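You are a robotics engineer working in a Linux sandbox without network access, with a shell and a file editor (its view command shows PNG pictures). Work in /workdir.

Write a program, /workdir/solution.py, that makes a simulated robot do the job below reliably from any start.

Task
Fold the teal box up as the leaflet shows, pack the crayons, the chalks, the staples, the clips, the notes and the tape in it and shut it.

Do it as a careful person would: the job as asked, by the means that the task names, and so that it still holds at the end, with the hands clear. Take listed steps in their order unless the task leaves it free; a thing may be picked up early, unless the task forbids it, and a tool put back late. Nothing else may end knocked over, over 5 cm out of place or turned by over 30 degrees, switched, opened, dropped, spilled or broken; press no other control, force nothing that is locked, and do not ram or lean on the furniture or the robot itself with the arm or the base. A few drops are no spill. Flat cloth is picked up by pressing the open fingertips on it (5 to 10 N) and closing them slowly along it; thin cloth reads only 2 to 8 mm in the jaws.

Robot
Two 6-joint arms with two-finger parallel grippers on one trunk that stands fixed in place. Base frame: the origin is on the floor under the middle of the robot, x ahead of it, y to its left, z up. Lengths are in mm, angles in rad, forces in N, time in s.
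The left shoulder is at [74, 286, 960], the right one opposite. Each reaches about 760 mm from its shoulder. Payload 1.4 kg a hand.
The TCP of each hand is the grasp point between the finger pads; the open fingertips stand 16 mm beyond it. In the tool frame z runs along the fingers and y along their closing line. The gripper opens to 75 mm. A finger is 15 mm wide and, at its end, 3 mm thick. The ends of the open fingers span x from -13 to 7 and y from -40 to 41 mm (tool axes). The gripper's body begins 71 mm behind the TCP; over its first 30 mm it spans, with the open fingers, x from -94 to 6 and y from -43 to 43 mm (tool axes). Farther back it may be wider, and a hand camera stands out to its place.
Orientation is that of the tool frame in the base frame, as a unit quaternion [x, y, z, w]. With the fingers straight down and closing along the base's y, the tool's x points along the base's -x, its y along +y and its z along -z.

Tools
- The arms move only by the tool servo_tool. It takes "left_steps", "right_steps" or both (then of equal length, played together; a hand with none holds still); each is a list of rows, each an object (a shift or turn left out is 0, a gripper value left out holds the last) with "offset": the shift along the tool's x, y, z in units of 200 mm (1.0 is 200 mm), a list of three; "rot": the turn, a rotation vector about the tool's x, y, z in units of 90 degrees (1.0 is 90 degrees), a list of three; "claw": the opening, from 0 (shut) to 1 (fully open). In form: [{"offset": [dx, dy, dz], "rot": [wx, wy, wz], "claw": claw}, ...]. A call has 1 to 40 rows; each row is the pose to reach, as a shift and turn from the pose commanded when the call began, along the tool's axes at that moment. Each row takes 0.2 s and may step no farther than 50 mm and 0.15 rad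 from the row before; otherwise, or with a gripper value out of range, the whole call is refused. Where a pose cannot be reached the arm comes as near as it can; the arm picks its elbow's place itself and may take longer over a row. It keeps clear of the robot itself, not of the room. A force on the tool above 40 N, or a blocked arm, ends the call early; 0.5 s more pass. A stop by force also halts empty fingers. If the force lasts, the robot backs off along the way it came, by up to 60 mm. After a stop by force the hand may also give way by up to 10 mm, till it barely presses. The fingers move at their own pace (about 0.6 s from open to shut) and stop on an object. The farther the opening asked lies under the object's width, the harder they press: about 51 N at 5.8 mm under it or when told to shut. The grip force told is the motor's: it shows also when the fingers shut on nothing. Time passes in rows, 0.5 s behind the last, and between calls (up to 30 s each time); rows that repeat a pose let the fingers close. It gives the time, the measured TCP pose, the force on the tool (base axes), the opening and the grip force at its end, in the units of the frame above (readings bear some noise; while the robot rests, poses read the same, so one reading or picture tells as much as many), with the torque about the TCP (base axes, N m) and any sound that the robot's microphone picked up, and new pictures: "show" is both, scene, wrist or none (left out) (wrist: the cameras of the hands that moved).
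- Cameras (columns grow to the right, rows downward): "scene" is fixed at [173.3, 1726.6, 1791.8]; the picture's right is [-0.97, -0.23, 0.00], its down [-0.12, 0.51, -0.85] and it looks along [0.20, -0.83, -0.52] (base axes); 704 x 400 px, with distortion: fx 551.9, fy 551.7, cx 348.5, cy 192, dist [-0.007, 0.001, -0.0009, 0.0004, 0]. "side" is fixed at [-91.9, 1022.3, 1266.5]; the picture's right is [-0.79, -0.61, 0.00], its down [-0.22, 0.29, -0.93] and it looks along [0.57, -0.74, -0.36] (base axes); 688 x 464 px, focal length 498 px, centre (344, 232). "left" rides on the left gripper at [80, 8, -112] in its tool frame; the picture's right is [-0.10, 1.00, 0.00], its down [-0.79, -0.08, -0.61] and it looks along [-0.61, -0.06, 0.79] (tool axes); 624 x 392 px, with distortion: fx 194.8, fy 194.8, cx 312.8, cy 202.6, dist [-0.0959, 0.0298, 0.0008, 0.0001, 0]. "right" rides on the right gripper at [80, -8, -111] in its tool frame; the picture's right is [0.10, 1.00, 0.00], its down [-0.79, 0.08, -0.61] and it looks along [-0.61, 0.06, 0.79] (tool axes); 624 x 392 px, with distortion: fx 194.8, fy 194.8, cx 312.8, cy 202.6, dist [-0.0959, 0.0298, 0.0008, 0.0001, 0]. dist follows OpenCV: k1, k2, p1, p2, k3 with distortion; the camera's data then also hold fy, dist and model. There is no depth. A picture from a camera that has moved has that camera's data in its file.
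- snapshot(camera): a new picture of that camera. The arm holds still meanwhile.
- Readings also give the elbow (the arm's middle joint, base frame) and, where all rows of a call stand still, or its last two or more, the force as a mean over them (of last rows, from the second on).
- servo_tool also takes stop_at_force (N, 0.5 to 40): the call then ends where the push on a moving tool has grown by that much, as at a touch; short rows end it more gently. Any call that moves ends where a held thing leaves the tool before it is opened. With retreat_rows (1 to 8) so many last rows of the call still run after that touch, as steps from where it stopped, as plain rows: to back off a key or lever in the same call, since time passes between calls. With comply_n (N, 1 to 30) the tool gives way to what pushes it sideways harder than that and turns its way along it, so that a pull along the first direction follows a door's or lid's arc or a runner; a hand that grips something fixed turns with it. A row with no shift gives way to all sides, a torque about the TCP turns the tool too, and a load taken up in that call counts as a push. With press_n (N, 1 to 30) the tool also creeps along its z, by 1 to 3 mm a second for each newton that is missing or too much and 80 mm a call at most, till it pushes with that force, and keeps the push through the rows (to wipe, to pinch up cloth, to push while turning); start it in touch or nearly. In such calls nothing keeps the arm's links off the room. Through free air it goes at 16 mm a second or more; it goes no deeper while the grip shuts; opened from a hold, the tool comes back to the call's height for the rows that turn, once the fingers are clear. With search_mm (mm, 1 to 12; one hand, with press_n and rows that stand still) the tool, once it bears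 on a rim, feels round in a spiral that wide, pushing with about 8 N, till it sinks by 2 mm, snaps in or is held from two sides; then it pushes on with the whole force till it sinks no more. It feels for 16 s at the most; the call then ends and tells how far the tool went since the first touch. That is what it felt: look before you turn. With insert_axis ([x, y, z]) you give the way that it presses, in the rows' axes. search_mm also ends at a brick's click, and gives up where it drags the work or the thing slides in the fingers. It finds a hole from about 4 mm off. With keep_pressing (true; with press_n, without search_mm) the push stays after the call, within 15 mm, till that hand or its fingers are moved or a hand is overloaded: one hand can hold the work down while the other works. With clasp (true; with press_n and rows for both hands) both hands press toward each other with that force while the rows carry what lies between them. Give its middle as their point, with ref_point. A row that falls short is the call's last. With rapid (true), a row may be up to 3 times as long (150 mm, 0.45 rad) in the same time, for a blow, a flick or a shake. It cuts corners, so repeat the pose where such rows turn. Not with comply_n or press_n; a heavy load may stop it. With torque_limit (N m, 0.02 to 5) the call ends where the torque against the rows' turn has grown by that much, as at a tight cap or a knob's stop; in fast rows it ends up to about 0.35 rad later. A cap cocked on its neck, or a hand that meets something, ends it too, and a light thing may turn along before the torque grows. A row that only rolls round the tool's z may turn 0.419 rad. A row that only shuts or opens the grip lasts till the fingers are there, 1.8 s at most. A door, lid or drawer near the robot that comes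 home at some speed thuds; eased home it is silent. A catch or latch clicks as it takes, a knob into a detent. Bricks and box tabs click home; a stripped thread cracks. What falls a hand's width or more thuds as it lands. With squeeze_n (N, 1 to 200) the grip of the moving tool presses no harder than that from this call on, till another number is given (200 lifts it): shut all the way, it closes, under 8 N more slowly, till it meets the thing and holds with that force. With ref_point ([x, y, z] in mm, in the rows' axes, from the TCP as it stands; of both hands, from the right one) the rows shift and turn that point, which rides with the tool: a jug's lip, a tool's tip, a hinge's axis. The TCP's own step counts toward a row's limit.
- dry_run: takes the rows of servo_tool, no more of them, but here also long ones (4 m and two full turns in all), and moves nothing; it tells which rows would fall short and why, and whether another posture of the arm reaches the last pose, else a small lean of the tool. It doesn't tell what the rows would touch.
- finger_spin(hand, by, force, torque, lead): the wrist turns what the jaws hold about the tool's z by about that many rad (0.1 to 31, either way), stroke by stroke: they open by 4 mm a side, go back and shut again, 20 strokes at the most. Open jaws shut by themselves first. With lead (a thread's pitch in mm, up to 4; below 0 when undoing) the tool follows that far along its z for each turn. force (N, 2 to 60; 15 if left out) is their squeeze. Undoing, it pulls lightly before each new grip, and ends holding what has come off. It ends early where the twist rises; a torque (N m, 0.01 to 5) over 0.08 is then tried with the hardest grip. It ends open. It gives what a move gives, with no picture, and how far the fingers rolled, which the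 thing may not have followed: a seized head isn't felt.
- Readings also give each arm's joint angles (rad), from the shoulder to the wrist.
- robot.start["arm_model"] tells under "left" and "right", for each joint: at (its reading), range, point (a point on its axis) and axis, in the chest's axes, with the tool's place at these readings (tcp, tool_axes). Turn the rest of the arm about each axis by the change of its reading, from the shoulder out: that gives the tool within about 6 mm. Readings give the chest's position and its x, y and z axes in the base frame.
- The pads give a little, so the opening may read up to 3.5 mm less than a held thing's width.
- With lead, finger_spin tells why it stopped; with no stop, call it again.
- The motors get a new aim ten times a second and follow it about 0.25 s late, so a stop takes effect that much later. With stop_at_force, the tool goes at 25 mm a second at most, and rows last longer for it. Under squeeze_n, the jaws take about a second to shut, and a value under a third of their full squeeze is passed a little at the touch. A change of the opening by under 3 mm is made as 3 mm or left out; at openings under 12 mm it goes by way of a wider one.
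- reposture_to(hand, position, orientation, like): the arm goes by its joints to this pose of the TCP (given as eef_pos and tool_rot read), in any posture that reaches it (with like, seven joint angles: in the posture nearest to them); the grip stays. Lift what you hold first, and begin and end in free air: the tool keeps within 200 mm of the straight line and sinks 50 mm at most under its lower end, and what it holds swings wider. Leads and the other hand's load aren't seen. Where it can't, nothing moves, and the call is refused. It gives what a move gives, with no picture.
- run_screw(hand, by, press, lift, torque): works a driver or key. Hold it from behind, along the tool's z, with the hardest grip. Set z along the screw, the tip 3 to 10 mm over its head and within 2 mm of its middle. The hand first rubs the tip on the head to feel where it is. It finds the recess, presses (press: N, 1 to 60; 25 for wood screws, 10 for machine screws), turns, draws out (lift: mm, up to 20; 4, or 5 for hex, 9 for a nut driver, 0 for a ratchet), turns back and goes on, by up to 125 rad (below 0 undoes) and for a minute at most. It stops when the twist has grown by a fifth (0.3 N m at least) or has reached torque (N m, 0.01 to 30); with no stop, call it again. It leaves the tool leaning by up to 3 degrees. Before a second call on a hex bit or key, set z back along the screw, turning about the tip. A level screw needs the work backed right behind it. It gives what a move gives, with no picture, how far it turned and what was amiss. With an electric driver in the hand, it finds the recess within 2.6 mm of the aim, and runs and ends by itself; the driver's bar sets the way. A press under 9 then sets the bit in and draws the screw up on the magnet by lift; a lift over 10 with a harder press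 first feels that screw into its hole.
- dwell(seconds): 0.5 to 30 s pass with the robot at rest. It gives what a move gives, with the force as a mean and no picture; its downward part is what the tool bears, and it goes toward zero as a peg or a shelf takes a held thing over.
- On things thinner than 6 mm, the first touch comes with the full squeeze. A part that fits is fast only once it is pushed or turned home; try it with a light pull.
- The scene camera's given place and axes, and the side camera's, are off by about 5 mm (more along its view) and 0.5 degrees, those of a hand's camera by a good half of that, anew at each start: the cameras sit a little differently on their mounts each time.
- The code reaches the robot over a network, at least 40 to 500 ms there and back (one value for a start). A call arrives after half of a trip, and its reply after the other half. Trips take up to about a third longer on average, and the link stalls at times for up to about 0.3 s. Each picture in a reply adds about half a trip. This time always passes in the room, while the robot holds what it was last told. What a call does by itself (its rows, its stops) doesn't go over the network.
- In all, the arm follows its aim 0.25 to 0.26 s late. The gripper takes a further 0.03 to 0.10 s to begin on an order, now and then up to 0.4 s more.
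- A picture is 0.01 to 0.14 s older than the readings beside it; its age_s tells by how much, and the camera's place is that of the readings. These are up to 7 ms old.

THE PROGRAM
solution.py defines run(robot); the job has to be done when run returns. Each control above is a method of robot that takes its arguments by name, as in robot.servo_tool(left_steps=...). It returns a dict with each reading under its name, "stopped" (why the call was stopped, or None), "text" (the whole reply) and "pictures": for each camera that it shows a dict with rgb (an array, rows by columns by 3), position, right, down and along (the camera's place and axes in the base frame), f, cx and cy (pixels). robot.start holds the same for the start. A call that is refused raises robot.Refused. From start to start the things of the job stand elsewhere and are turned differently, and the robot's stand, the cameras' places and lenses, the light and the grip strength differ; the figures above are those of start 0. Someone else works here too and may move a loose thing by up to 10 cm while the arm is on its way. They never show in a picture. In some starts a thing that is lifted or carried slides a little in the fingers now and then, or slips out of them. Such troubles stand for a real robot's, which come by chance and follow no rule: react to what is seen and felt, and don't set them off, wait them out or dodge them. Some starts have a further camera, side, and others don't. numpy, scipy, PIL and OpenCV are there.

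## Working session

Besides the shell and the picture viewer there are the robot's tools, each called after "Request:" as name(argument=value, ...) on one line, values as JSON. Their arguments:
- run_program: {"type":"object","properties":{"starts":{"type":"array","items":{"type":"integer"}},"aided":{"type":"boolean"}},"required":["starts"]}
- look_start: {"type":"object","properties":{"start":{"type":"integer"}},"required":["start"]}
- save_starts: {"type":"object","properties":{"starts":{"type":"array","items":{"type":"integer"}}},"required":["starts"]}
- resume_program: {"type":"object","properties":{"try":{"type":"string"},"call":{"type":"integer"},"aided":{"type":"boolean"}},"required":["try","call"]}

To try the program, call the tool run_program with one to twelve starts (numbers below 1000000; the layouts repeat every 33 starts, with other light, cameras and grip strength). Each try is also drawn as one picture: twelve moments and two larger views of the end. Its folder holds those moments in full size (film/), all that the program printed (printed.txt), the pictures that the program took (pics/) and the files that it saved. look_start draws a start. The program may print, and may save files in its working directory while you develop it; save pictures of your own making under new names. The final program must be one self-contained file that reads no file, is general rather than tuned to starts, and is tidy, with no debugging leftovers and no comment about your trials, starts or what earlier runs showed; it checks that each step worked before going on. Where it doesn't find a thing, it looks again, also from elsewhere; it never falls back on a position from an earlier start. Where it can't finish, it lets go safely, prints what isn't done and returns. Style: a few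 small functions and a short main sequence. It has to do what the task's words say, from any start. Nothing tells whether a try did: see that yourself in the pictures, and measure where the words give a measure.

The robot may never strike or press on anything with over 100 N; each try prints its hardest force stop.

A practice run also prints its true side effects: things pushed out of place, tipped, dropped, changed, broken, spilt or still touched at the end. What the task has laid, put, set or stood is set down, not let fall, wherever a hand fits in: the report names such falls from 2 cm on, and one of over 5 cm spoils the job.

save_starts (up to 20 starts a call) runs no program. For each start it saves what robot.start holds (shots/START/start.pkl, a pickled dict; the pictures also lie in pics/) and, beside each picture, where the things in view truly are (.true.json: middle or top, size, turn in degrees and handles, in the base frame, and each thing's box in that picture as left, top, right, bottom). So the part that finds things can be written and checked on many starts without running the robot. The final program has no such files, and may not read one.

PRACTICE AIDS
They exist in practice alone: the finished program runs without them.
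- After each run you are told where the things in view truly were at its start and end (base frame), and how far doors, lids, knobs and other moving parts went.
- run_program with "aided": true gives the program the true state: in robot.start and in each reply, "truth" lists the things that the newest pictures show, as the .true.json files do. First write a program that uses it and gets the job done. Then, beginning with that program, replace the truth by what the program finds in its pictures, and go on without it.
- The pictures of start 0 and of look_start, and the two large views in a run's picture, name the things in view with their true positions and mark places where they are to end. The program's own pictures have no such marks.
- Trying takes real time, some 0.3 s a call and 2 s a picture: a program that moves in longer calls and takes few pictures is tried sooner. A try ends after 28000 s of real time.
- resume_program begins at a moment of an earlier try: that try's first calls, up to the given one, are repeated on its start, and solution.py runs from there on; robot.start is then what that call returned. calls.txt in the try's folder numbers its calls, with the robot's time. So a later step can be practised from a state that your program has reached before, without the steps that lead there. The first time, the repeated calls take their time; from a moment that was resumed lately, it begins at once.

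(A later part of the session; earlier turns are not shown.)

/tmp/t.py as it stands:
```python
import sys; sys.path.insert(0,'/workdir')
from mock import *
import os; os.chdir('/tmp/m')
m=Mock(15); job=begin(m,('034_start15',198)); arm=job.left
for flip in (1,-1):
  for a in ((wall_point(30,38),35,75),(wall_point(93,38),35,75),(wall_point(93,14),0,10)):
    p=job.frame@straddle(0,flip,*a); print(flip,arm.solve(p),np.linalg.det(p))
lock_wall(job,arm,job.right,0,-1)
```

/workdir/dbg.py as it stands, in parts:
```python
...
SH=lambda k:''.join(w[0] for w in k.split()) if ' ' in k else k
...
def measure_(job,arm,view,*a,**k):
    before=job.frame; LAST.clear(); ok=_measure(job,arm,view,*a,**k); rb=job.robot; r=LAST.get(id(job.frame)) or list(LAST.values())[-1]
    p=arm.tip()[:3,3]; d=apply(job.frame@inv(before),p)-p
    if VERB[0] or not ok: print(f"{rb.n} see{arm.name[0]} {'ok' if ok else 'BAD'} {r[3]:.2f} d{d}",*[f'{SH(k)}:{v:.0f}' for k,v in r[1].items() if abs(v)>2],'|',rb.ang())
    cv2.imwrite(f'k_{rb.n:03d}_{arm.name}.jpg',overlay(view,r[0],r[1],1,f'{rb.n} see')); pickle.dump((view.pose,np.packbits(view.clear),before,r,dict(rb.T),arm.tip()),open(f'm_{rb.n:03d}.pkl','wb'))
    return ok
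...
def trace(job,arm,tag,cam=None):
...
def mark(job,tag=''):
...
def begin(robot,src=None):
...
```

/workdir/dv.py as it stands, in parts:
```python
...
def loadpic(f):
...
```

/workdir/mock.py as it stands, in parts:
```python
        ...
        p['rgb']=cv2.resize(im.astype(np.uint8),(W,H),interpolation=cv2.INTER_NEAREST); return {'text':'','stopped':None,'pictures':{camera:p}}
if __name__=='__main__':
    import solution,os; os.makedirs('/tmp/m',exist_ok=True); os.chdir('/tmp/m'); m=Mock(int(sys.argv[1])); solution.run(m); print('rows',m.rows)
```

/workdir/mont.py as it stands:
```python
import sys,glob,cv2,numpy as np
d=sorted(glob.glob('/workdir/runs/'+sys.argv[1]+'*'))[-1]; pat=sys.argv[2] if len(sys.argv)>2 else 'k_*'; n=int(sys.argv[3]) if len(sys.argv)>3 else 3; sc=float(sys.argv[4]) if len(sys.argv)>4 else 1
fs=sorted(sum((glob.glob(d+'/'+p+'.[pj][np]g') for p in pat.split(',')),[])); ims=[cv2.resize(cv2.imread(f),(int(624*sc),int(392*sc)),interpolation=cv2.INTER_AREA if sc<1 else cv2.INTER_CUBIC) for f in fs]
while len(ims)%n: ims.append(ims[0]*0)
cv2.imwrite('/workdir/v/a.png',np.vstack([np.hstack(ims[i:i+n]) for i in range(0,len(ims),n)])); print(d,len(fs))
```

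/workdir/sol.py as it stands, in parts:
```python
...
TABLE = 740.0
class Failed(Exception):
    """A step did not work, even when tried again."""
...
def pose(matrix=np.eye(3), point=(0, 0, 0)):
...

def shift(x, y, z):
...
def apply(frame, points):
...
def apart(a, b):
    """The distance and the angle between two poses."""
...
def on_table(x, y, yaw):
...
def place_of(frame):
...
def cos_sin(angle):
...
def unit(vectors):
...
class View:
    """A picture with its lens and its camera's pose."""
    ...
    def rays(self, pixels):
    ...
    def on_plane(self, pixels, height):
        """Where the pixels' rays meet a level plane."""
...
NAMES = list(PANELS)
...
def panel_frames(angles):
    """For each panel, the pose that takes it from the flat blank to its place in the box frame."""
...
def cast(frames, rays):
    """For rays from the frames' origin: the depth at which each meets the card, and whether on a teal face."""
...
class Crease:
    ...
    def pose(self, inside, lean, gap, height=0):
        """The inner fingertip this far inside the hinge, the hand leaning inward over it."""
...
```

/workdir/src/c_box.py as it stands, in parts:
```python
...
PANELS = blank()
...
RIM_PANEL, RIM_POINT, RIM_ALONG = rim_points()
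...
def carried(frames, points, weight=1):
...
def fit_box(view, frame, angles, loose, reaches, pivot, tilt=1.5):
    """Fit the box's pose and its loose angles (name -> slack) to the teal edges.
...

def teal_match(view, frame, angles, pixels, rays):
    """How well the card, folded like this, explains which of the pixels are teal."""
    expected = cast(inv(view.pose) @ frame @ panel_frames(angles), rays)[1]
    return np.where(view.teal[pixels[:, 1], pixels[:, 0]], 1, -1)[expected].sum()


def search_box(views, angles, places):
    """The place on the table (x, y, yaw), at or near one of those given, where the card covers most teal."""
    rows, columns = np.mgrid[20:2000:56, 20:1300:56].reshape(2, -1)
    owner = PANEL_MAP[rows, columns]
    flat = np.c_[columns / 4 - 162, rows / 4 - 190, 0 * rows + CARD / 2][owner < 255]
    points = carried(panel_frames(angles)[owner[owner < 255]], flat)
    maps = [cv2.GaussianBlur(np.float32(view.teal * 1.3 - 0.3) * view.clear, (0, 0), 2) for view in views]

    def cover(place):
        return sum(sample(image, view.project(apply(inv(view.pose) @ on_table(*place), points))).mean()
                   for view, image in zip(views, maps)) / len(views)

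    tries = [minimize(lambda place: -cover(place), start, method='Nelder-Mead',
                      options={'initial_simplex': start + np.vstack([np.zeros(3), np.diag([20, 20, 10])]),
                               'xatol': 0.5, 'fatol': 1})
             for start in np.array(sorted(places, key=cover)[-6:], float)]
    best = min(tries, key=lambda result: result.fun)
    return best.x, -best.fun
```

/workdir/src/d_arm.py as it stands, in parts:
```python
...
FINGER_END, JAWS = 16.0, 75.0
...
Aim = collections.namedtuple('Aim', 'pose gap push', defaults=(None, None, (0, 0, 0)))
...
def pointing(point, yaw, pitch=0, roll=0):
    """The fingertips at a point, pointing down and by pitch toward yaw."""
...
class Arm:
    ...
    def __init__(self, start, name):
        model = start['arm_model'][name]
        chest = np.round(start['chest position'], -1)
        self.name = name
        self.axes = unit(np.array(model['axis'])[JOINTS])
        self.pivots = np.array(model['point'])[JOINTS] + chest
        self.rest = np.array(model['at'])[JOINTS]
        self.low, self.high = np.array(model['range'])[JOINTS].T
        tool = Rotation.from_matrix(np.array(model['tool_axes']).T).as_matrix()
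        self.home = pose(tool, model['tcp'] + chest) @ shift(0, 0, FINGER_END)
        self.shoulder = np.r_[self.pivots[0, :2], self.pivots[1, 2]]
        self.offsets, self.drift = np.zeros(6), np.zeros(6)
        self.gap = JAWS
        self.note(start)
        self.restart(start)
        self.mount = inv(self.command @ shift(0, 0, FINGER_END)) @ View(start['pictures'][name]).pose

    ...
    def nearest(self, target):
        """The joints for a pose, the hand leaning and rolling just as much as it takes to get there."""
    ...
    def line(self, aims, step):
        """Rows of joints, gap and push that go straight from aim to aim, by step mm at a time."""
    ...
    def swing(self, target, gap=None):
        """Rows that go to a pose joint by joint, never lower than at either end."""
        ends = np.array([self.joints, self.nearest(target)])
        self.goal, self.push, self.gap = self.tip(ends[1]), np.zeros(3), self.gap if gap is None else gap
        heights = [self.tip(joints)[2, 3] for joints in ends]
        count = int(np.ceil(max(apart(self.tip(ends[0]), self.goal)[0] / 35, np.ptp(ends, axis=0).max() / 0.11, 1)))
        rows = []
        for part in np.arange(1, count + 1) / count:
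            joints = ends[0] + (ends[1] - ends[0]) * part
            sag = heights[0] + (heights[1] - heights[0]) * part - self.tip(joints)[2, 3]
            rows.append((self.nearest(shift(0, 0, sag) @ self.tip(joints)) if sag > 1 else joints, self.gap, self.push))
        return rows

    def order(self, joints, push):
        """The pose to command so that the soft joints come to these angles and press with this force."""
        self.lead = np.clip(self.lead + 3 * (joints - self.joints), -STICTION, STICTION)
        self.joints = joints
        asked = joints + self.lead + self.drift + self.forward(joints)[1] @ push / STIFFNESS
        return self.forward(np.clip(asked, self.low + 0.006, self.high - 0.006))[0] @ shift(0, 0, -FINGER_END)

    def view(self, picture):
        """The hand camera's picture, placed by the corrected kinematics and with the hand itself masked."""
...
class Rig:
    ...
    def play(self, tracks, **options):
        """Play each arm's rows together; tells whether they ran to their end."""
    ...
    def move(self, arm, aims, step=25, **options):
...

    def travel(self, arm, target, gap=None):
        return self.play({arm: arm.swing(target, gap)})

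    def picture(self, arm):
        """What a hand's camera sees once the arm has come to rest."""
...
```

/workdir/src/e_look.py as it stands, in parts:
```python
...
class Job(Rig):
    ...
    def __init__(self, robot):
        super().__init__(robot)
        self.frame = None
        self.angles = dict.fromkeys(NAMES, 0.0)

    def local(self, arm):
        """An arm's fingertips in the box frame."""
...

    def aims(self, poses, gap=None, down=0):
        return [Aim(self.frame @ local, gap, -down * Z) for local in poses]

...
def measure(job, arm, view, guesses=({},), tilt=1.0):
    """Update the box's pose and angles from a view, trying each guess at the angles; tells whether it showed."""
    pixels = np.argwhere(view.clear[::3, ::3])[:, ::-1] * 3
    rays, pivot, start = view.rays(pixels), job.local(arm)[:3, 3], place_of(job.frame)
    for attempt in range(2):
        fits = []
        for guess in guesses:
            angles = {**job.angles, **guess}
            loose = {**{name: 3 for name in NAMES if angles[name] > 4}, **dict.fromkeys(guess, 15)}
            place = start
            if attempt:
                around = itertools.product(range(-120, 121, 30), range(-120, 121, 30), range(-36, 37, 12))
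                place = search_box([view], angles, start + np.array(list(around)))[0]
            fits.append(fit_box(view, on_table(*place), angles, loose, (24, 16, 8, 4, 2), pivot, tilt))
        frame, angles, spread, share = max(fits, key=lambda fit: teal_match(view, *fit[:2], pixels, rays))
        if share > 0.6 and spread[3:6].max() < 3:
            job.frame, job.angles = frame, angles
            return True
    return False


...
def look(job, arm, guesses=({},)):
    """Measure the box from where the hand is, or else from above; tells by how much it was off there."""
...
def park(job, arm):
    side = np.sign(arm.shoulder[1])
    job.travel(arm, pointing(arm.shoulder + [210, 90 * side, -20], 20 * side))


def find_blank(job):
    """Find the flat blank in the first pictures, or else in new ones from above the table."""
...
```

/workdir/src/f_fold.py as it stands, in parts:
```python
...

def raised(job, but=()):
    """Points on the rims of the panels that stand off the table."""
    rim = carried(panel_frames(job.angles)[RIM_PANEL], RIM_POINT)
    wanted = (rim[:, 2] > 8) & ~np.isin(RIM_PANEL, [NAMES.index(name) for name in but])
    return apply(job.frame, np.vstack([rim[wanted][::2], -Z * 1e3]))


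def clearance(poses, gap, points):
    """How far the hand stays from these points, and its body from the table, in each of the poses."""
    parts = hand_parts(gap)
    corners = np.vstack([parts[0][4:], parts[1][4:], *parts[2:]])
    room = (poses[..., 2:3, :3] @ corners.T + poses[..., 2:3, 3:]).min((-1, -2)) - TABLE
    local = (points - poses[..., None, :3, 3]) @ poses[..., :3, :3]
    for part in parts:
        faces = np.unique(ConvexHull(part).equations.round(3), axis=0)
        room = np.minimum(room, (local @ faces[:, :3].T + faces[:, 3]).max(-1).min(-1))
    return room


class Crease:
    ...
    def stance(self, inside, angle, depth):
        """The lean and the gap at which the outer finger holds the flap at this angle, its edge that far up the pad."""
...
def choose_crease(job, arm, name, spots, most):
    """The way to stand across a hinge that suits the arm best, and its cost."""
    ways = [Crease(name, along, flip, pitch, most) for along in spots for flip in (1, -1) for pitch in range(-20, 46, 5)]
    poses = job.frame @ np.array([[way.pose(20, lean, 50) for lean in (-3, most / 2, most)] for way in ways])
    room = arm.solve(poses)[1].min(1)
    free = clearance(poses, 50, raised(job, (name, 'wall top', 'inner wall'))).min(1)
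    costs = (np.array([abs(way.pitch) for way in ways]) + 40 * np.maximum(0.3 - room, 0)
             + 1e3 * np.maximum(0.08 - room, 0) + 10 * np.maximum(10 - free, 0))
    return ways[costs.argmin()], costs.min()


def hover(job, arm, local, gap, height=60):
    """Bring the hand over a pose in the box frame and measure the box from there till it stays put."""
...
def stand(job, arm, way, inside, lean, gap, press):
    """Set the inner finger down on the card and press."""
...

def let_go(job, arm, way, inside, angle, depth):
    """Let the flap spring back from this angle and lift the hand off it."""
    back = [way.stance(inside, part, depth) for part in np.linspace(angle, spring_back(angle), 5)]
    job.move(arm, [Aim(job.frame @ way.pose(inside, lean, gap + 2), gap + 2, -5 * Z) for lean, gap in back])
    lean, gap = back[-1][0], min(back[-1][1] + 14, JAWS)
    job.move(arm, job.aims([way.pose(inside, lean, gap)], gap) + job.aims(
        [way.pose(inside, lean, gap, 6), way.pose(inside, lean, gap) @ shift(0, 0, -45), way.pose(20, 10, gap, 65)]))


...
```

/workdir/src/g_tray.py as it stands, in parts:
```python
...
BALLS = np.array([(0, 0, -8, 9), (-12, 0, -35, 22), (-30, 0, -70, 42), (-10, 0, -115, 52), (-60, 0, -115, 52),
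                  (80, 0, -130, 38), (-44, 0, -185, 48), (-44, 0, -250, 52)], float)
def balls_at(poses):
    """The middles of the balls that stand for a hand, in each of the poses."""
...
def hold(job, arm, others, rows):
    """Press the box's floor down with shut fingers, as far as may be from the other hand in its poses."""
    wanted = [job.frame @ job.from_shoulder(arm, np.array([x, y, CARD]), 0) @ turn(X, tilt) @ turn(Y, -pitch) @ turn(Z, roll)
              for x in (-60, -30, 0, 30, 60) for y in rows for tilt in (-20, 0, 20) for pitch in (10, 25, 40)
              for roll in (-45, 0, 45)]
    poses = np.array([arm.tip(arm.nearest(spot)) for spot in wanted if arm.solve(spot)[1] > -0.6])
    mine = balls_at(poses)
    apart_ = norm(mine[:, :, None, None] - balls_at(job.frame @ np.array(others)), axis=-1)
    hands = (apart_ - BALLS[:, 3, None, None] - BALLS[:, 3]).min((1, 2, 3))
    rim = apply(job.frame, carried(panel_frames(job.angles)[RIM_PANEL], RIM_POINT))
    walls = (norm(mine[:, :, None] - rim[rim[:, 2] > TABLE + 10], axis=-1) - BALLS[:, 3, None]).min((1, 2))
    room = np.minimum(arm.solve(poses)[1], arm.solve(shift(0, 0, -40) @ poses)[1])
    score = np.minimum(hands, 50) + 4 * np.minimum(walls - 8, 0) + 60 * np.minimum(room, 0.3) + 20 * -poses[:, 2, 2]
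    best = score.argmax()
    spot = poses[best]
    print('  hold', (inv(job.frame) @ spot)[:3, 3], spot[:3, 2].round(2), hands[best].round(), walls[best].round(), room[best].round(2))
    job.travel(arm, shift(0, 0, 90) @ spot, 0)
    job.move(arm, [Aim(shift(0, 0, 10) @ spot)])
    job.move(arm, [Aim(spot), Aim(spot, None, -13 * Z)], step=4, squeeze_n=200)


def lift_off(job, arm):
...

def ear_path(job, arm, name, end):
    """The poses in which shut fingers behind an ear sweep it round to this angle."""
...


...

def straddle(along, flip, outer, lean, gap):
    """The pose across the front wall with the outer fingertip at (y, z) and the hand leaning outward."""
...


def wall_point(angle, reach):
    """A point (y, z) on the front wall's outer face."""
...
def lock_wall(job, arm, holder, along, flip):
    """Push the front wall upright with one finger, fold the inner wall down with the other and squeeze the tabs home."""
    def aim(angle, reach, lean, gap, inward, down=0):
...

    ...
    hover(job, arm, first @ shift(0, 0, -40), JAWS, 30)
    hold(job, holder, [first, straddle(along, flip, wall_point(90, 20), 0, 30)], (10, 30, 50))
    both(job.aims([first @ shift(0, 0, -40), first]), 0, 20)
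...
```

```bash
cd /workdir; head -60 runs/035_start15/printed.txt | cut -c1-210; ls runs/035_start15/k_* | head -30
```

```text
98 seel ok 0.96 d[-2.2  1.1 -2.3] rs:77 ls:77 | ls:78 box 414,183,741 -99 t0
  hold [60.  50.   3.1] [ 0.1  0.5 -0.8] 36.0 7.0 0.4
103 ear l [-95.1 -88.2  11.7] F [-3.1 -8.3  4.1] o 0.0 lfe:35 rs:76 fw:-3 wt:2 ls:97 iw:1 box 426,181,742 -103 t1
108 seel ok 0.99 d[ -0.4 -10.9   1.7] rs:77 ls:79 lfe:16 | lfe:16 ls:78 wt:1 iw:1 rs:76 box 417,176,741 -98 t0
112 seer ok 0.98 d[ 2.5  1.2 -1.5] rs:76 ls:79 lfe:16 | rs:76 wt:1 iw:1 lfe:16 ls:78 box 417,176,741 -98 t0
  hold [-60.   50.    3.2] [ 0.1 -0.4 -0.9] 22.0 18.0 1.05
117 ear r [ 82.8 -32.   18.9] F [ 1.4 -1.3  1.7] o 0.0 rfe:148 rs:70 ls:78 wt:1 box 417,176,741 -98 t0
122 seer ok 0.93 d[0.8 0.1 2.5] rs:71 rfe:81 ls:79 lfe:16 | rfe:80 wt:1 rs:69 iw:1 lfe:16 ls:78 box 417,176,741 -98 t0
== 122 
[ -10.  -125.9   -0. ] -1 0 4
126 seel ok 0.92 d[-1.5 -1.  -2.8] rs:70 rfe:80 ls:79 lfe:16 | iw:1 wt:1 lfe:16 rfe:80 ls:78 rs:69 box 417,176,741 -98 t0
132 pry l [ -12.8 -133.5   21.2] F [ 1.4 -4.7 25.2] o 39.1 iw:43 wt:9 lfe:16 rfe:80 ls:78 rs:69 box 419,175,742 -98 t0
136 seel ok 0.91 d[2.5 0.3 1.5] iw:18 rs:71 rfe:80 ls:78 lfe:16 | iw:18 wt:4 fw:-1 lfe:16 rfe:80 ls:78 rs:69 box 420,175,742 -98 t0
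== 136 
[ -10.  -125.9   -0. ] -1 0 4
  inside 29 depth 13 end 157.51790208542053
139 seel ok 0.93 d[ 1.9  0.3 -0.5] iw:19 rs:69 rfe:80 ls:78 lfe:16 | iw:18 wt:4 fw:-1 lfe:16 rfe:80 ls:78 rs:69 box 420,175,742 -98 t0
144 fold 110 45 38 l [ -14.6 -125.    20.2] F [ 1.2 -5.  23.2] o 37.5 iw:64 wt:7 lfe:18 rfe:80 ls:63 rs:69 box 429,173,742 -98 t0
146 fold 158 45 15 l [ -14.3 -122.8   24.8] F [ 1.2 -1.9 28.1] o 28.2 iw:66 wt:10 lfe:18 rfe:80 ls:60 rs:69 box 429,173,742 -98 t0
  ! 147 ['left hand out of reach, approached as far as the arm can: row 2 (row 2: joint 4 at its end (1 is at the shoulder); short by 9.0 mm and 0.035 rad)']
150 seel ok 0.87 d[ 9.5 -1.   1.3] iw:46 rs:70 rfe:79 ls:70 lfe:16 | iw:38 wt:7 lfe:18 rfe:80 ls:62 rs:69 box 431,172,742 -99 t0
== 150 
[ -10.  -125.9   -0. ] -1 0 6
  inside 40 depth 31 end 169.29404376938487
153 seel ok 0.89 d[ 1.3 -0.6 -0.7] iw:46 rs:70 rfe:79 ls:67 lfe:18 | iw:38 wt:7 lfe:18 rfe:80 ls:62 rs:69 box 431,172,742 -99 t0
158 fold 110 20 37 l [ -14.4 -112.1   14.2] F [ 0.6 -3.3 27.5] o 45.9 iw:68 wt:18 fw:9 lfe:31 rfe:80 ls:38 rs:69 box 431,172,741 -99 t0
  ! 159 ['stopped in row 7 (left hand): the force on the tool passed its limit at 40 N (the readings are from after the stop); the commanded pose is now the mea']
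160 fold 169 43 13 l [ -13.6 -112.1   30.9] F [-0.3  2.5  0.7] o 31.9 iw:63 wt:16 fw:4 lfe:28 rfe:80 ls:49 rs:69 box 452,167,742 -100 t0
164 seel ok 0.62 d[25.  -3.3  0.4] iw:72 rs:70 rfe:79 ls:63 lfe:18 | iw:41 wt:8 fw:4 lfe:28 rfe:79 ls:49 rs:69 box 468,163,742 -100 t0
== 164 
[ -10.  -125.9   -0. ] -1 0 11
  inside 49 depth 34 end 172
167 seel ok 0.63 d[ 4.6  0.1 -0.8] iw:68 rs:70 rfe:79 ls:62 lfe:18 | iw:41 wt:8 fw:4 lfe:28 rfe:79 ls:49 rs:69 box 468,163,742 -100 t0
172 fold 110 20 46 l [-14.9 -92.5  10.3] F [ 0.9 -1.4 26.4] o 48.4 iw:80 wt:24 lfe:44 rfe:79 ls:39 rs:69 box 472,162,742 -101 t0
174 fold 172 17 23 l [-13.7 -83.3   7.6] F [ 0.3  2.6 26.3] o 19.5 iw:149 wt:6 lfe:59 rfe:80 ls:46 rs:69 box 474,162,742 -101 t0
178 seel ok 0.87 d[18.9 -3.8 -1.7] iw:94 rs:72 rfe:79 ls:58 lfe:17 | iw:78 wt:14 fw:3 lfe:32 rfe:80 ls:49 rs:69 box 478,161,742 -100 t0
== 178 
[ 10. -74.   0.] -1 -20 349
181 seel ok 0.92 d[0.7 0.4 0.8] iw:94 rs:71 rfe:79 ls:55 lfe:17 | iw:78 fw:3 wt:14 rfe:80 lfe:32 rs:69 ls:49 box 478,161,742 -100 t0
187 pry l [  9.8 -83.6  22.2] F [  0.6 -13.1  29.7] o 46.5 fw:44 wt:21 iw:67 rfe:80 lfe:78 rs:69 ls:30 box 485,158,741 -102 t0
  ! 188 ['stopped in row 2 (left hand): the force on the tool passed its limit at 43 N (the readings are from after the stop); the commanded pose is now the mea']
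191 seel ok 0.69 d[16.9 -3.7  2.9] fw:17 iw:94 rs:71 rfe:79 ls:51 lfe:17 | iw:74 wt:13 fw:17 rfe:79 lfe:45 rs:69 ls:43 box 495,154,742 -103 t0
== 191 
[ 10. -74.   0.] 1 0 627
  inside 19 depth 16 end 80
  ! 192 ['heard: thud']
194 seel BAD 0.21 d[-0.  0.  0.] fw:17 iw:94 rs:71 rfe:79 ls:52 lfe:17 | iw:84 wt:13 fw:3 rfe:79 rs:69 lfe:41 ls:49 box 415,53,744 166 t2
198 seel ok 0.65 d[ -67.6 -105.6   -4.5] fw:18 iw:94 rs:71 rfe:77 ls:53 lfe:20 | iw:78 lfe:41 wt:13 fw:10 rfe:79 ls:49 rs:69 box 413,53,744 167 t2
202 seel BAD 0.50 d[ 0. -0.  0.] fw:14 iw:90 rs:71 rfe:77 ls:52 lfe:19 | iw:76 fw:10 wt:12 rfe:79 lfe:39 rs:69 ls:49 box 414,54,744 166 t2
206 seel ok 0.92 d[-6.1 12.5  7.9] fw:18 iw:94 rs:70 rfe:77 ls:52 lfe:21 | rfe:79 iw:75 ls:49 rs:69 fw:10 lfe:39 wt:12 box 414,54,744 167 t2
210 seel ok 0.71 d[-5.2  0.4  1.1] fw:24 iw:95 rs:70 rfe:78 ls:50 lfe:24 | iw:76 fw:2 wt:7 rfe:79 lfe:39 rs:69 ls:49 box 413,53,745 167 t3
215 fold 80 45 56 l [ -9.2 -94.   19.5] F [-3.2 -6.  24.6] o 51.8 wt:9 iw:21 lfe:39 rfe:79 ls:49 rs:70 bw:3 box 407,29,742 168 t0
219 seel BAD 0.15 d[-0. -0.  0.] fw:39 iw:95 rs:70 rfe:78 ls:51 lfe:23 | iw:21 wt:9 fw:8 rfe:79 lfe:39 rs:70 ls:50 box 401,23,744 168 t2
223 seel ok 0.67 d[ -6.7 -31.3  -1.6] fw:44 iw:94 rs:70 rfe:78 ls:50 lfe:24 | rfe:79 fw:8 iw:21 wt:9 lfe:39 rs:70 ls:50 box 401,23,744 168 t2
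== 224 
228 seel BAD 0.24 d[0. 0. 0.] fw:45 iw:95 rs:72 rfe:78 ls:50 lfe:24 | iw:21 wt:9 fw:8 rfe:79 lfe:39 rs:70 ls:50 box 401,23,744 168 t2
232 seel ok 0.73 d[ 1.7 -0.2  0.8] fw:52 iw:98 rs:69 rfe:78 ls:50 lfe:26 | rfe:79 rs:70 fw:8 ls:50 lfe:39 wt:9 iw:21 box 401,23,744 168 t2
236 seel BAD 0.20 d[ 0.  0. -0.] fw:53 iw:98 rs:72 rfe:78 ls:49 lfe:26 | iw:21 wt:9 fw:8 rfe:79 lfe:39 ls:50 rs:70 box 401,23,744 168 t2
240 seel ok 0.73 d[ 1.3  1.1 -0.9] fw:53 iw:98 rs:68 rfe:78 ls:49 lfe:28 | rfe:79 rs:70 fw:8 ls:50 lfe:39 wt:9 iw:21 box 401,23,744 168 t2
244 seel ok 0.66 d[-7.2 -3.3  3. ] fw:53 iw:98 rs:70 rfe:78 ls:51 lfe:33 | iw:21 wt:9 fw:8 rfe:79 lfe:39 ls:50 rs:70 box 401,23,744 168 t2
runs/035_start15/k_098_left.jpg
runs/035_start15/k_103_left.jpg
runs/035_start15/k_108_left.jpg
runs/035_start15/k_112_right.jpg
runs/035_start15/k_117_right.jpg
runs/035_start15/k_122_right.jpg
runs/035_start15/k_126_left.jpg
runs/035_start15/k_132_left.jpg
runs/035_start15/k_136_left.jpg
runs/035_start15/k_139_left.jpg
runs/035_start15/k_144_left.jpg
runs/035_start15/k_146_left.jpg
runs/035_start15/k_150_left.jpg
runs/035_start15/k_153_left.jpg
runs/035_start15/k_158_left.jpg
runs/035_start15/k_160_left.jpg
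runs/035_start15/k_164_left.jpg
runs/035_start15/k_167_left.jpg
runs/035_start15/k_172_left.jpg
runs/035_start15/k_174_left.jpg
runs/035_start15/k_178_left.jpg
runs/035_start15/k_181_left.jpg
runs/035_start15/k_187_left.jpg
runs/035_start15/k_191_left.jpg
runs/035_start15/k_194_left.jpg
runs/035_start15/k_198_left.jpg
runs/035_start15/k_202_left.jpg
runs/035_start15/k_206_left.jpg
runs/035_start15/k_210_left.jpg
runs/035_start15/k_215_left.jpg
```

```bash
cd /workdir; python3 mont.py 035 'k_098*,k_103*,k_117*,k_122*' 2 1.1
```

```text
/workdir/runs/035_start15 4
```

View /workdir/v/a.png

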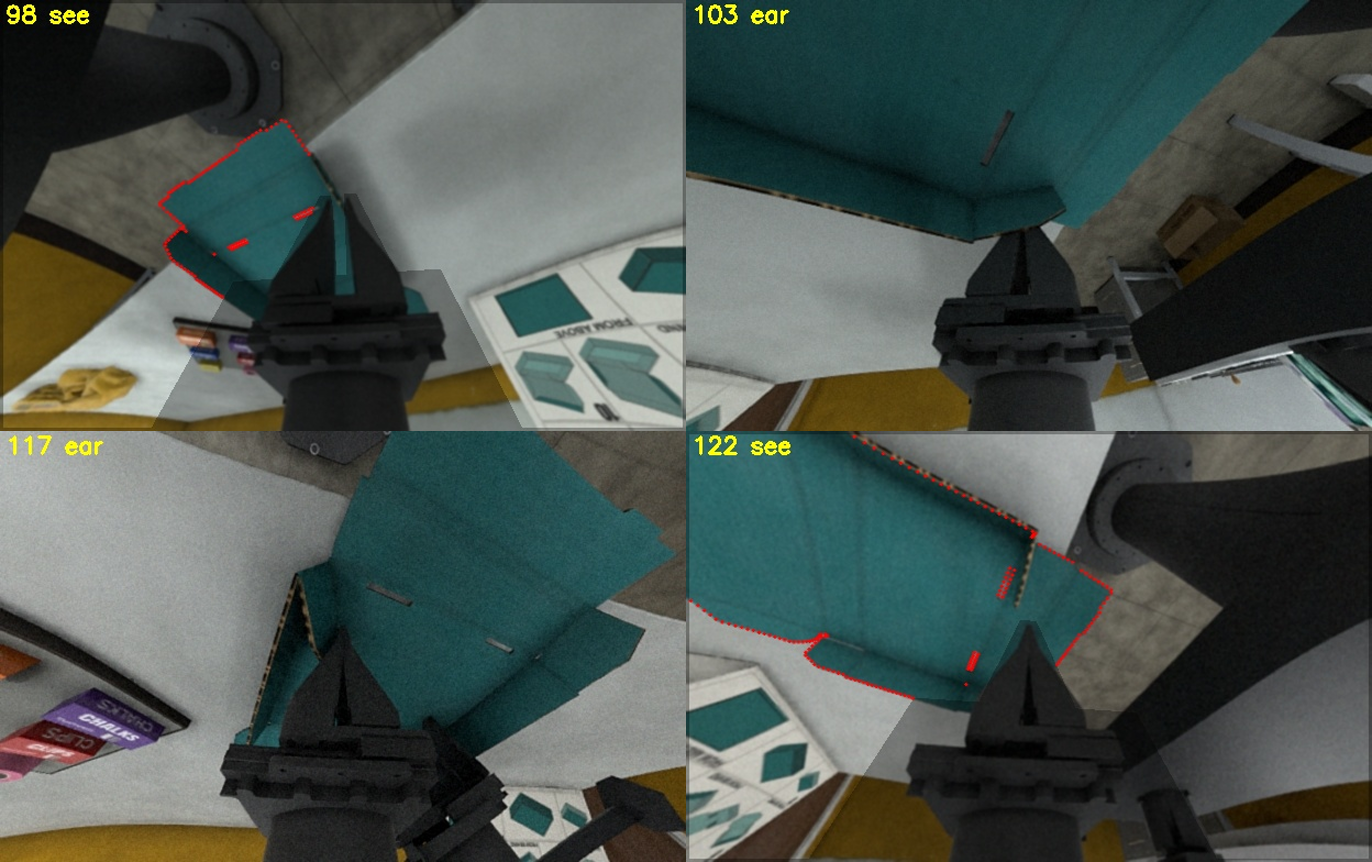

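```bash
cd /workdir; cat dv.py | head -30; ls runs/035_start15/pics | head -5; ls runs/035_start15/pics | wc -l; cat runs/035_start15/pics/$(ls runs/035_start15/pics | grep json | head -1) | head -c 900
```

```text
import numpy as np, cv2, json, pickle, glob
from scipy.spatial.transform import Rotation as Rot
np.set_printoptions(precision=2,suppress=True,linewidth=200)
def loadpic(f):
    c=json.load(open(f.replace('.png','.json'))); c={k:(np.array(v) if isinstance(v,list) else v) for k,v in c.items()}
    c['rgb']=cv2.imread(f)[:,:,::-1].copy(); return c
def camT(c):
    T=np.eye(4); R=np.array([c['right'],c['down'],c['along']]).T
    u,_,v=np.linalg.svd(R); T[:3,:3]=u@v; T[:3,3]=c['position']; return T
def proj(c,T,P):
    q=(np.asarray(P,float)-T[:3,3])@T[:3,:3]; z=np.maximum(q[...,2],1e-3)
    x,y=q[...,0]/z,q[...,1]/z; r=x*x+y*y
    k1,k2,p1,p2,k3=c.get('dist',np.zeros(5)); g=1+k1*r+k2*r*r+k3*r**3
    u=x*g+2*p1*x*y+p2*(r+2*x*x); v=y*g+p1*(r+2*y*y)+2*p2*x*y
    return np.stack([u*c['f']+c['cx'],v*c.get('fy',c['f'])+c['cy']],-1)
def truth(s):
    T={}
    for f in glob.glob(f'/workdir/shots/{s}/pics/*.true.json'):
        for t in json.load(open(f))['things']: T[t['name']]=t
    return T
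def boxT(x,y,yaw,z=740):
    T=np.eye(4); T[:3,:3]=Rot.from_euler('z',yaw,degrees=True).as_matrix(); T[:3,3]=[x,y,z]; return T
def rectify(c,T,x0,x1,y0,y1,s,z):
    X,Y=np.meshgrid(np.arange(x0,x1,1/s),np.arange(y1,y0,-1/s))
    uv=proj(c,T,np.stack([X,Y,X*0+z],-1)).astype(np.float32)
    return cv2.remap(c['rgb'],uv[...,0],uv[...,1],cv2.INTER_CUBIC)
def save(f,im,g=1): cv2.imwrite(f,np.clip(im[:,:,::-1]*float(g),0,255).astype(np.uint8))
def tile(ims,n):
    ims=list(ims)
    while len(ims)%n: ims.append(ims[0]*0)
123_left.json
123_left.png
127_left.json
127_left.png
134_left.json
88
{"position": [284.6, 102.5, 937.0], "right": [0.2523, 0.9494, -0.1872], "down": [0.7723, -0.081, 0.63], "along": [0.583, -0.3035, -0.7536], "f": 194.8, "cx": 312.8, "cy": 202.6, "fy": 194.8, "dist": [-0.0959, 0.0298, 0.0008, 0.0001, 0], "model": "radial", "age_s": 0.024}
```

```bash
cd /workdir; cat > cases.py <<'E'
"""saved measurements as offline test cases"""
from dbg import *
import dv,glob,os,re
TN={'left wing':'left lid wing','right wing':'right lid wing','tuck':'lid flap'}
def cases(pat):
    for d in sorted(glob.glob('/workdir/runs/'+pat+'*')):
        ms=sorted(glob.glob(d+'/m_*.pkl')); pics=[p for p in sorted(glob.glob(d+'/pics/*.png'),key=lambda p:int(os.path.basename(p).split('_')[0])) if re.search('left|right',p)]
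        cams=[dv.loadpic(p) for p in pics]
        for m in ms:
            P,clear,before,r,T,tip=pickle.load(open(m,'rb'))[:6]; n=int(m[-7:-4])
            ks=sorted(int(os.path.basename(k)[2:5]) for k in glob.glob(d+'/k_*.jpg')); 
            i=len(cams)-len(ks)+ks.index(n)
            v=View(cams[i]); assert norm(v.pose[:3,3]-P[:3,3])<60,(m,v.pose,P)
            v.pose=P; v.clear=np.unpackbits(clear)[:v.teal.size].reshape(v.teal.shape)
            ang={k:T.get(TN.get(k,k),{}).get('now',0) for k in NAMES}
            yield os.path.basename(d)[:3]+f'/{n}',v,before,r,ang,T,tip
if __name__=='__main__':
    for tag,v,before,r,ang,T,tip in cases(sys.argv[1]):
        px=np.argwhere(v.clear[::3,::3])[:,::-1]*3; rays=v.rays(px); teal=v.teal[px[:,1],px[:,0]]
        d,e=cast(inv(v.pose)@r[0]@panel_frames(r[1]),rays)
        spot=apply(inv(r[0]),v.on_plane(px,TABLE)); near=(abs(spot[:,0])<190)&(spot[:,1]>-210)&(spot[:,1]<330)
        err={SH(k):round(r[1][k]-ang[k]) for k in NAMES if abs(r[1][k]-ang[k])>7}
        print(tag,f'share {r[3]:.2f} miss {(e&~teal).sum()/e.sum():.3f} extra {(teal&near&(d>1e8)).sum()/e.sum():.3f}',err)
E
python3 cases.py 035; python3 cases.py 034
```

```text
035/98 share 0.96 miss 0.029 extra 0.002 {}
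035/108 share 0.99 miss 0.007 extra 0.000 {}
035/112 share 0.98 miss 0.015 extra 0.000 {}
035/122 share 0.93 miss 0.016 extra 0.000 {}
035/126 share 0.92 miss 0.011 extra 0.001 {}
035/136 share 0.91 miss 0.011 extra 0.001 {}
035/139 share 0.93 miss 0.009 extra 0.001 {}
035/150 share 0.87 miss 0.013 extra 0.001 {'iw': 7, 'ls': 9}
035/153 share 0.89 miss 0.013 extra 0.000 {'iw': 7}
035/164 share 0.62 miss 0.036 extra 0.003 {'wt': -8, 'iw': 31, 'ls': 14, 'lfe': -10}
035/167 share 0.63 miss 0.025 extra 0.003 {'wt': -8, 'iw': 27, 'ls': 12, 'lfe': -10}
035/178 share 0.87 miss 0.024 extra 0.001 {'wt': -14, 'iw': 16, 'ls': 9, 'lfe': -15}
035/181 share 0.92 miss 0.029 extra 0.000 {'wt': -14, 'iw': 16, 'lfe': -15}
035/191 share 0.69 miss 0.034 extra 0.000 {'wt': -13, 'iw': 21, 'ls': 8, 'lfe': -28}
035/194 share 0.21 miss 0.469 extra 0.001 {'fw': 14, 'wt': -13, 'iw': 10, 'lfe': -23}
035/198 share 0.65 miss 0.011 extra 0.021 {'fw': 8, 'wt': -13, 'iw': 17, 'lfe': -21}
035/202 share 0.50 miss 0.043 extra 0.154 {'wt': -12, 'iw': 14, 'lfe': -21}
035/206 share 0.92 miss 0.010 extra 0.014 {'fw': 7, 'wt': -12, 'iw': 19, 'lfe': -18}
035/210 share 0.71 miss 0.072 extra 0.020 {'fw': 22, 'iw': 19, 'lfe': -15}
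035/219 share 0.15 miss 0.112 extra 0.070 {'fw': 31, 'wt': -9, 'iw': 74, 'lfe': -16}
035/223 share 0.67 miss 0.018 extra 0.142 {'fw': 36, 'wt': -9, 'iw': 74, 'lfe': -15}
035/228 share 0.24 miss 0.051 extra 0.108 {'fw': 37, 'wt': -9, 'iw': 74, 'lfe': -15}
035/232 share 0.73 miss 0.012 extra 0.144 {'fw': 44, 'wt': -9, 'iw': 77, 'lfe': -13}
035/236 share 0.20 miss 0.064 extra 0.093 {'fw': 45, 'wt': -9, 'iw': 77, 'lfe': -13}
035/240 share 0.73 miss 0.011 extra 0.145 {'fw': 45, 'wt': -9, 'iw': 77, 'lfe': -11}
035/244 share 0.66 miss 0.016 extra 0.185 {'fw': 45, 'wt': -9, 'iw': 77}
035/263 share 0.64 miss 0.010 extra 0.038 {'fw': 40, 'wt': -9, 'iw': 73}
034/162 share 0.90 miss 0.016 extra 0.001 {}
034/173 share 0.75 miss 0.019 extra 0.001 {'rs': 11}
034/176 share 0.91 miss 0.023 extra 0.001 {}
034/186 share 0.95 miss 0.022 extra 0.000 {}
034/189 share 0.94 miss 0.029 extra 0.000 {}
034/198 share 0.97 miss 0.020 extra 0.001 {}
```

```bash
cd /workdir; python3 - <<'E'
s=open('src/c_box.py').read()
old=s[s.index('def teal_match'):s.index('def search_box')]
new='''def teal_mismatch(view, frame, angles):
    """The teal that is missing on the card or shows beside it, as a share of the card in view."""
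    pixels = np.argwhere(view.clear[::4, ::4])[:, ::-1] * 4
    depth, expected = cast(inv(view.pose) @ frame @ panel_frames(angles), view.rays(pixels))
    beside = np.isinf(depth) & (abs(apply(inv(frame), view.on_plane(pixels, TABLE)) - Y * 60) < [190, 270, 50]).all(1)
    return np.where(view.teal[pixels[:, 1], pixels[:, 0]], beside, expected).sum() / max(expected.sum(), 1)


'''
s=s.replace(old,new); open('src/c_box.py','w').write(s)

s=open('src/e_look.py').read()
s=s.replace('''    pixels = np.argwhere(view.clear[::3, ::3])[:, ::-1] * 3
    rays, pivot, start = view.rays(pixels), job.local(arm)[:3, 3], place_of(job.frame)
''','''    pivot, start = job.local(arm)[:3, 3], place_of(job.frame)
''')
s=s.replace('''            fits.append(fit_box(view, on_table(*place), angles, loose, (24, 16, 8, 4, 2), pivot, tilt))
        frame, angles, spread, share = max(fits, key=lambda fit: teal_match(view, *fit[:2], pixels, rays))
        if share > 0.6 and spread[3:6].max() < 3:
''','''            frame, angles, spread, share = fit_box(view, on_table(*place), angles, loose, (24, 16, 8, 4, 2), pivot, tilt)
            fits.append((share - 4 * teal_mismatch(view, frame, angles), frame, angles, spread))
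        quality, frame, angles, spread = max(fits, key=lambda fit: fit[0])
        if quality > 0.55 and spread[3:6].max() < 4:
''')
s=s.replace('''    def aims(self, poses, gap=None, down=0):''','''    def raised(self, but=()):
        """Points on the rims of the panels that stand off the table."""
        rim = carried(panel_frames(self.angles)[RIM_PANEL], RIM_POINT)
        wanted = (rim[:, 2] > 8) & ~np.isin(RIM_PANEL, [NAMES.index(name) for name in but])
        return apply(self.frame, np.vstack([rim[wanted][::2], -Z * 1e3]))

    def travel(self, arm, target, gap=None):
        """Go to a pose, by way of a height at which the hand clears the box unless it is near."""
        top = 0 if max(apart(arm.goal, target)) < 20 else max(self.raised()[:, 2].max(), TABLE + 40) + 35
        start, end = (shift(0, 0, max(top - spot[2, 3], 0)) @ spot for spot in (arm.goal, target))
        return self.play({arm: arm.line([Aim(start)], 35) + arm.swing(end, gap) + arm.line([Aim(target)], 35)})

    def aims(self, poses, gap=None, down=0):''')
s=s.replace("self.frame = None","self.frame = on_table(400, 200, -90)")
s=s.replace('''    side = np.sign(arm.shoulder[1])
    job.travel(arm, pointing(arm.shoulder + [210, 90 * side, -20], 20 * side))
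''','''    side = np.sign(arm.shoulder[1])
    spot = pointing(arm.shoulder + [210, 90 * side, -20], 20 * side)
    if apart(arm.goal, spot)[0] > 20:
        job.travel(arm, spot)
''')
open('src/e_look.py','w').write(s)

s=open('src/d_arm.py').read()
s=s.replace("ends = np.array([self.joints, self.nearest(target)])","ends = np.array([self.nearest(self.goal), self.nearest(target)])")
s=s.replace('''    def travel(self, arm, target, gap=None):
        return self.play({arm: arm.swing(target, gap)})

''','')
s=s.replace("self.offsets, self.drift = np.zeros(6), np.zeros(6)","self.offsets = np.zeros(6)").replace(" + self.drift","")
open('src/d_arm.py','w').write(s)

s=open('src/f_fold.py').read()
s=s.replace(s[s.index('def raised'):s.index('def clearance')],'')
s=s.replace("raised(job, (","job.raised((")
old=s[s.index('def let_go'):]
new='''def let_go(job, arm, way, inside, held, free):
    """Let the flap spring back, going from one lean and gap to another about the inner finger, and lift the hand off."""
    stances = np.linspace(held, free, 6)[1:]
    job.move(arm, [Aim(job.frame @ way.pose(inside, lean, gap), gap, -6 * Z) for lean, gap in stances])
    job.move(arm, job.aims([way.pose(inside, *free, height) for height in (0, 6, 70)]))


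def pry(job, arm, way, press):
    """Break a flat flap's crease: nip its cut edge against the finger on the card and rock the hand inward."""
    gap = way.length + way.nip + 5.5
    stand(job, arm, way, way.nip, -4, gap, press)
    job.move(arm, job.aims([way.pose(way.nip, -4, gap - 5)] * 6, 0, press), squeeze_n=22)
    if job.move(arm, job.aims([way.pose(way.nip, lean, gap - 6) for lean in np.linspace(4, 32, 5)], 0, press)):
        job.move(arm, job.aims([way.pose(way.nip, way.most, gap - 7)], 0, press), squeeze_n=2 * way.force)
    trace(job, arm, 'pry')
    let_go(job, arm, way, way.nip, (way.most, gap - 7), (10, JAWS))


def fold_over(job, arm, way, end):
    """Stand one finger on the card and carry the raised flap over with the other, like a pair of compasses."""
    start, press = job.angles[way.name], 22
    depth = min(way.length * cos_sin(start)[1], 34)
    inside = max(spot for spot in range(10, 50) if way.stance(spot, start, depth)[1] < JAWS - 5)
    lean, gap = way.stance(inside, start, depth)
    end = min(end, way.most + np.degrees(np.arccos(max((4 - inside * cos_sin(way.most)[0]) / way.length, -1))))
    print('  inside', inside, 'depth', round(depth), 'end', end)
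    stand(job, arm, way, inside, lean, JAWS, press)
    stances = [(lean, gap)] * 4
    for last, squeeze in ((min(end, 110), 1.25), (end, 2.5)):
        if last > start:
            stances += [way.stance(inside, angle, depth) for angle in np.r_[start:last:6, [last] * 3]]
            done = job.move(arm, [Aim(job.frame @ way.pose(inside, lean, gap), max(gap - 6, 0), -press * Z)
                                  for lean, gap in stances], squeeze_n=squeeze * way.force)
            trace(job, arm, f'fold {last:.0f} {stances[-1][0]:.0f} {stances[-1][1]:.0f}')
            start, stances = last, stances[-1:]
            if not done or arm.opening > stances[0][1] + 8:
                break
    let_go(job, arm, way, inside, stances[0], (max(lean, 3), JAWS))


def crease(job, name, spots, end, wanted, most=50):
    """Bend a flap of the flat card over so far that it comes to rest at the wanted angle or beyond."""
    arm = job.left
    park(job, job.right)
    for _ in range(6):
        way, cost = choose_crease(job, arm, name, spots, most)
        print(way.hinge, way.flip, way.pitch, round(cost))
        if job.angles[name] < 8:
            pry(job, arm, way, 26)
        else:
            fold_over(job, arm, way, end)
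        look(job, arm, [{name: angle} for angle in range(0, int(0.6 * end) + 1, 20)])
        mark(job)
        if job.angles[name] >= wanted:
            return
    raise Failed(f'the {name} would not fold')
'''
s=s.replace(old,new); open('src/f_fold.py','w').write(s)

s=open('src/g_tray.py').read()
old=s[s.index('def ear_path'):s.index('def straddle')]
new='''def ear_sweep(job, arm, name, end):
    """The aims by which shut fingertips behind an ear sweep it round to this angle."""
    side, outward = PANELS[name][:2]
    across, start, sweeps = PANELS[side][1], job.angles[name], []
    down = unit(0.4 * Z - across)
    for fin in (outward, -outward):
        behind = pose(np.array([fin, np.cross(down, fin), down]).T, across * 120 + outward * 115 - Z * 3)
        aims, strain = [], 0
        for angle in np.linspace(start - 22, end, 15):
            frame = job.frame @ panel_frames({**job.angles, name: angle})[NAMES.index(name)]
            spot = arm.tip(arm.nearest(frame @ behind))
            aims.append(Aim(spot, 0, frame[:3, 2] * np.clip((angle - start) / 10, 0, 1.5)))
            strain += apart(spot, frame @ behind)[1]
        sweeps.append((strain, aims))
    return min(sweeps, key=lambda sweep: sweep[0])[1]


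def fold_ear(job, arm, holder, end, most, wanted):
    """Fold the ear at one end in with the hand on its side, while the other hand holds the floor."""
    name = f'{arm.name} {end} ear'
    for _ in range(4):
        park(job, holder)
        hover(job, arm, inv(job.frame) @ ear_sweep(job, arm, name, most)[0].pose, 0, 70)
        sweep = ear_sweep(job, arm, name, most)
        hold(job, holder, [aim.pose for aim in sweep], (10, 30, 50) if end == 'front' else (-30, -10, 10))
        job.move(arm, sweep, step=15)
        trace(job, arm, 'ear')
        back = [Aim(aim.pose) for aim in sweep[:5:-1]]
        job.move(arm, back + [Aim(shift(0, 0, 70) @ back[-1].pose)])
        lift_off(job, holder)
        park(job, holder)
        look(job, arm, [{name: angle} for angle in range(0, 91, 22)])
        mark(job)
        if job.angles[name] >= wanted:
            return
    raise Failed(f'the {name} would not fold')


'''
s=s.replace(old,new)
s=s.replace("balls_at(job.frame @ np.array(others))","balls_at(np.array(others))")
s=s.replace("hold(job, holder, [first, straddle(along, flip, wall_point(90, 20), 0, 30)], (10","hold(job, holder, job.frame @ [first, straddle(along, flip, wall_point(90, 20), 0, 30)], (10")
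s=s.replace('''    rim = apply(job.frame, carried(panel_frames(job.angles)[RIM_PANEL], RIM_POINT))
    walls = (norm(mine[:, :, None] - rim[rim[:, 2] > TABLE + 10], axis=-1) - BALLS[:, 3, None]).min((1, 2))
''','''    walls = clearance(poses, 0, job.raised())
''').replace("np.minimum(walls - 8, 0)","np.minimum(walls - 15, 0)")
open('src/g_tray.py','w').write(s)

s=open('dbg.py').read()
s=s.replace("{'ok' if ok else 'BAD'} {r[3]:.2f} d","{'ok' if ok else 'BAD'} {r[3]:.2f}/{teal_mismatch(view,r[0],r[1]):.2f} d")
open('dbg.py','w').write(s)
E
python3 mk.py
cat > solution.py <<'E'
import sys; sys.path.insert(0,'/workdir')
from dbg import *
def run(robot):
    job=begin(robot,('027_start15',94)); arm=job.left
    for a,h in (job.arms,job.arms[::-1]): fold_ear(job,a,h,'front',158,72)
    crease(job,'inner wall',(-10,0,10),172,78,45)
    crease(job,'front wall',(-10,0,10),80,32,45)
    lock_wall(job,arm,job.right,0,-1)
    look(job,arm,[{'front wall':90,'wall top':90,'inner wall':90,'left side':90,'right side':90,'left front ear':90,'right front ear':90},{'front wall':50,'inner wall':95}]); mark(job)
E
python3 mock.py 15 2>&1 | cut -c1-150 | tail -12; python3 /tmp/t.py | tail -3
```

```text
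146 seel ok 0.99/0.00 d[-0.62  0.25  0.65] rs:76 ls:77 |  box 409,184,741 -99 t0
== 146 
Traceback (most recent call last):
  File "/workdir/mock.py", line 33, in <module>
    import solution,os; os.makedirs('/tmp/m',exist_ok=True); os.chdir('/tmp/m'); m=Mock(int(sys.argv[1])); solution.run(m); print('rows',m.rows)
                                                                                                           ~~~~~~~~~~~~^^^
  File "/workdir/solution.py", line 5, in run
    for a,h in (job.arms,job.arms[::-1]): fold_ear(job,a,h,'front',158,72)
                                          ~~~~~~~~^^^^^^^^^^^^^^^^^^^^^^^^
  File "/workdir/sol.py", line 856, in fold_ear
    raise Failed(f'the {name} would not fold')
sol.Failed: the left front ear would not fold
211 level l [23.24  5.84 31.69] F [0. 0. 0.] o 38.0  box 409,184,741 -99 t0
213 down l [ 21.65 -22.14   2.5 ] F [0. 0. 0.] o 32.0  box 409,184,741 -99 t0
215 shut l [ 21.13 -33.08  12.74] F [0. 0. 0.] o 0.0  box 409,184,741 -99 t0
```

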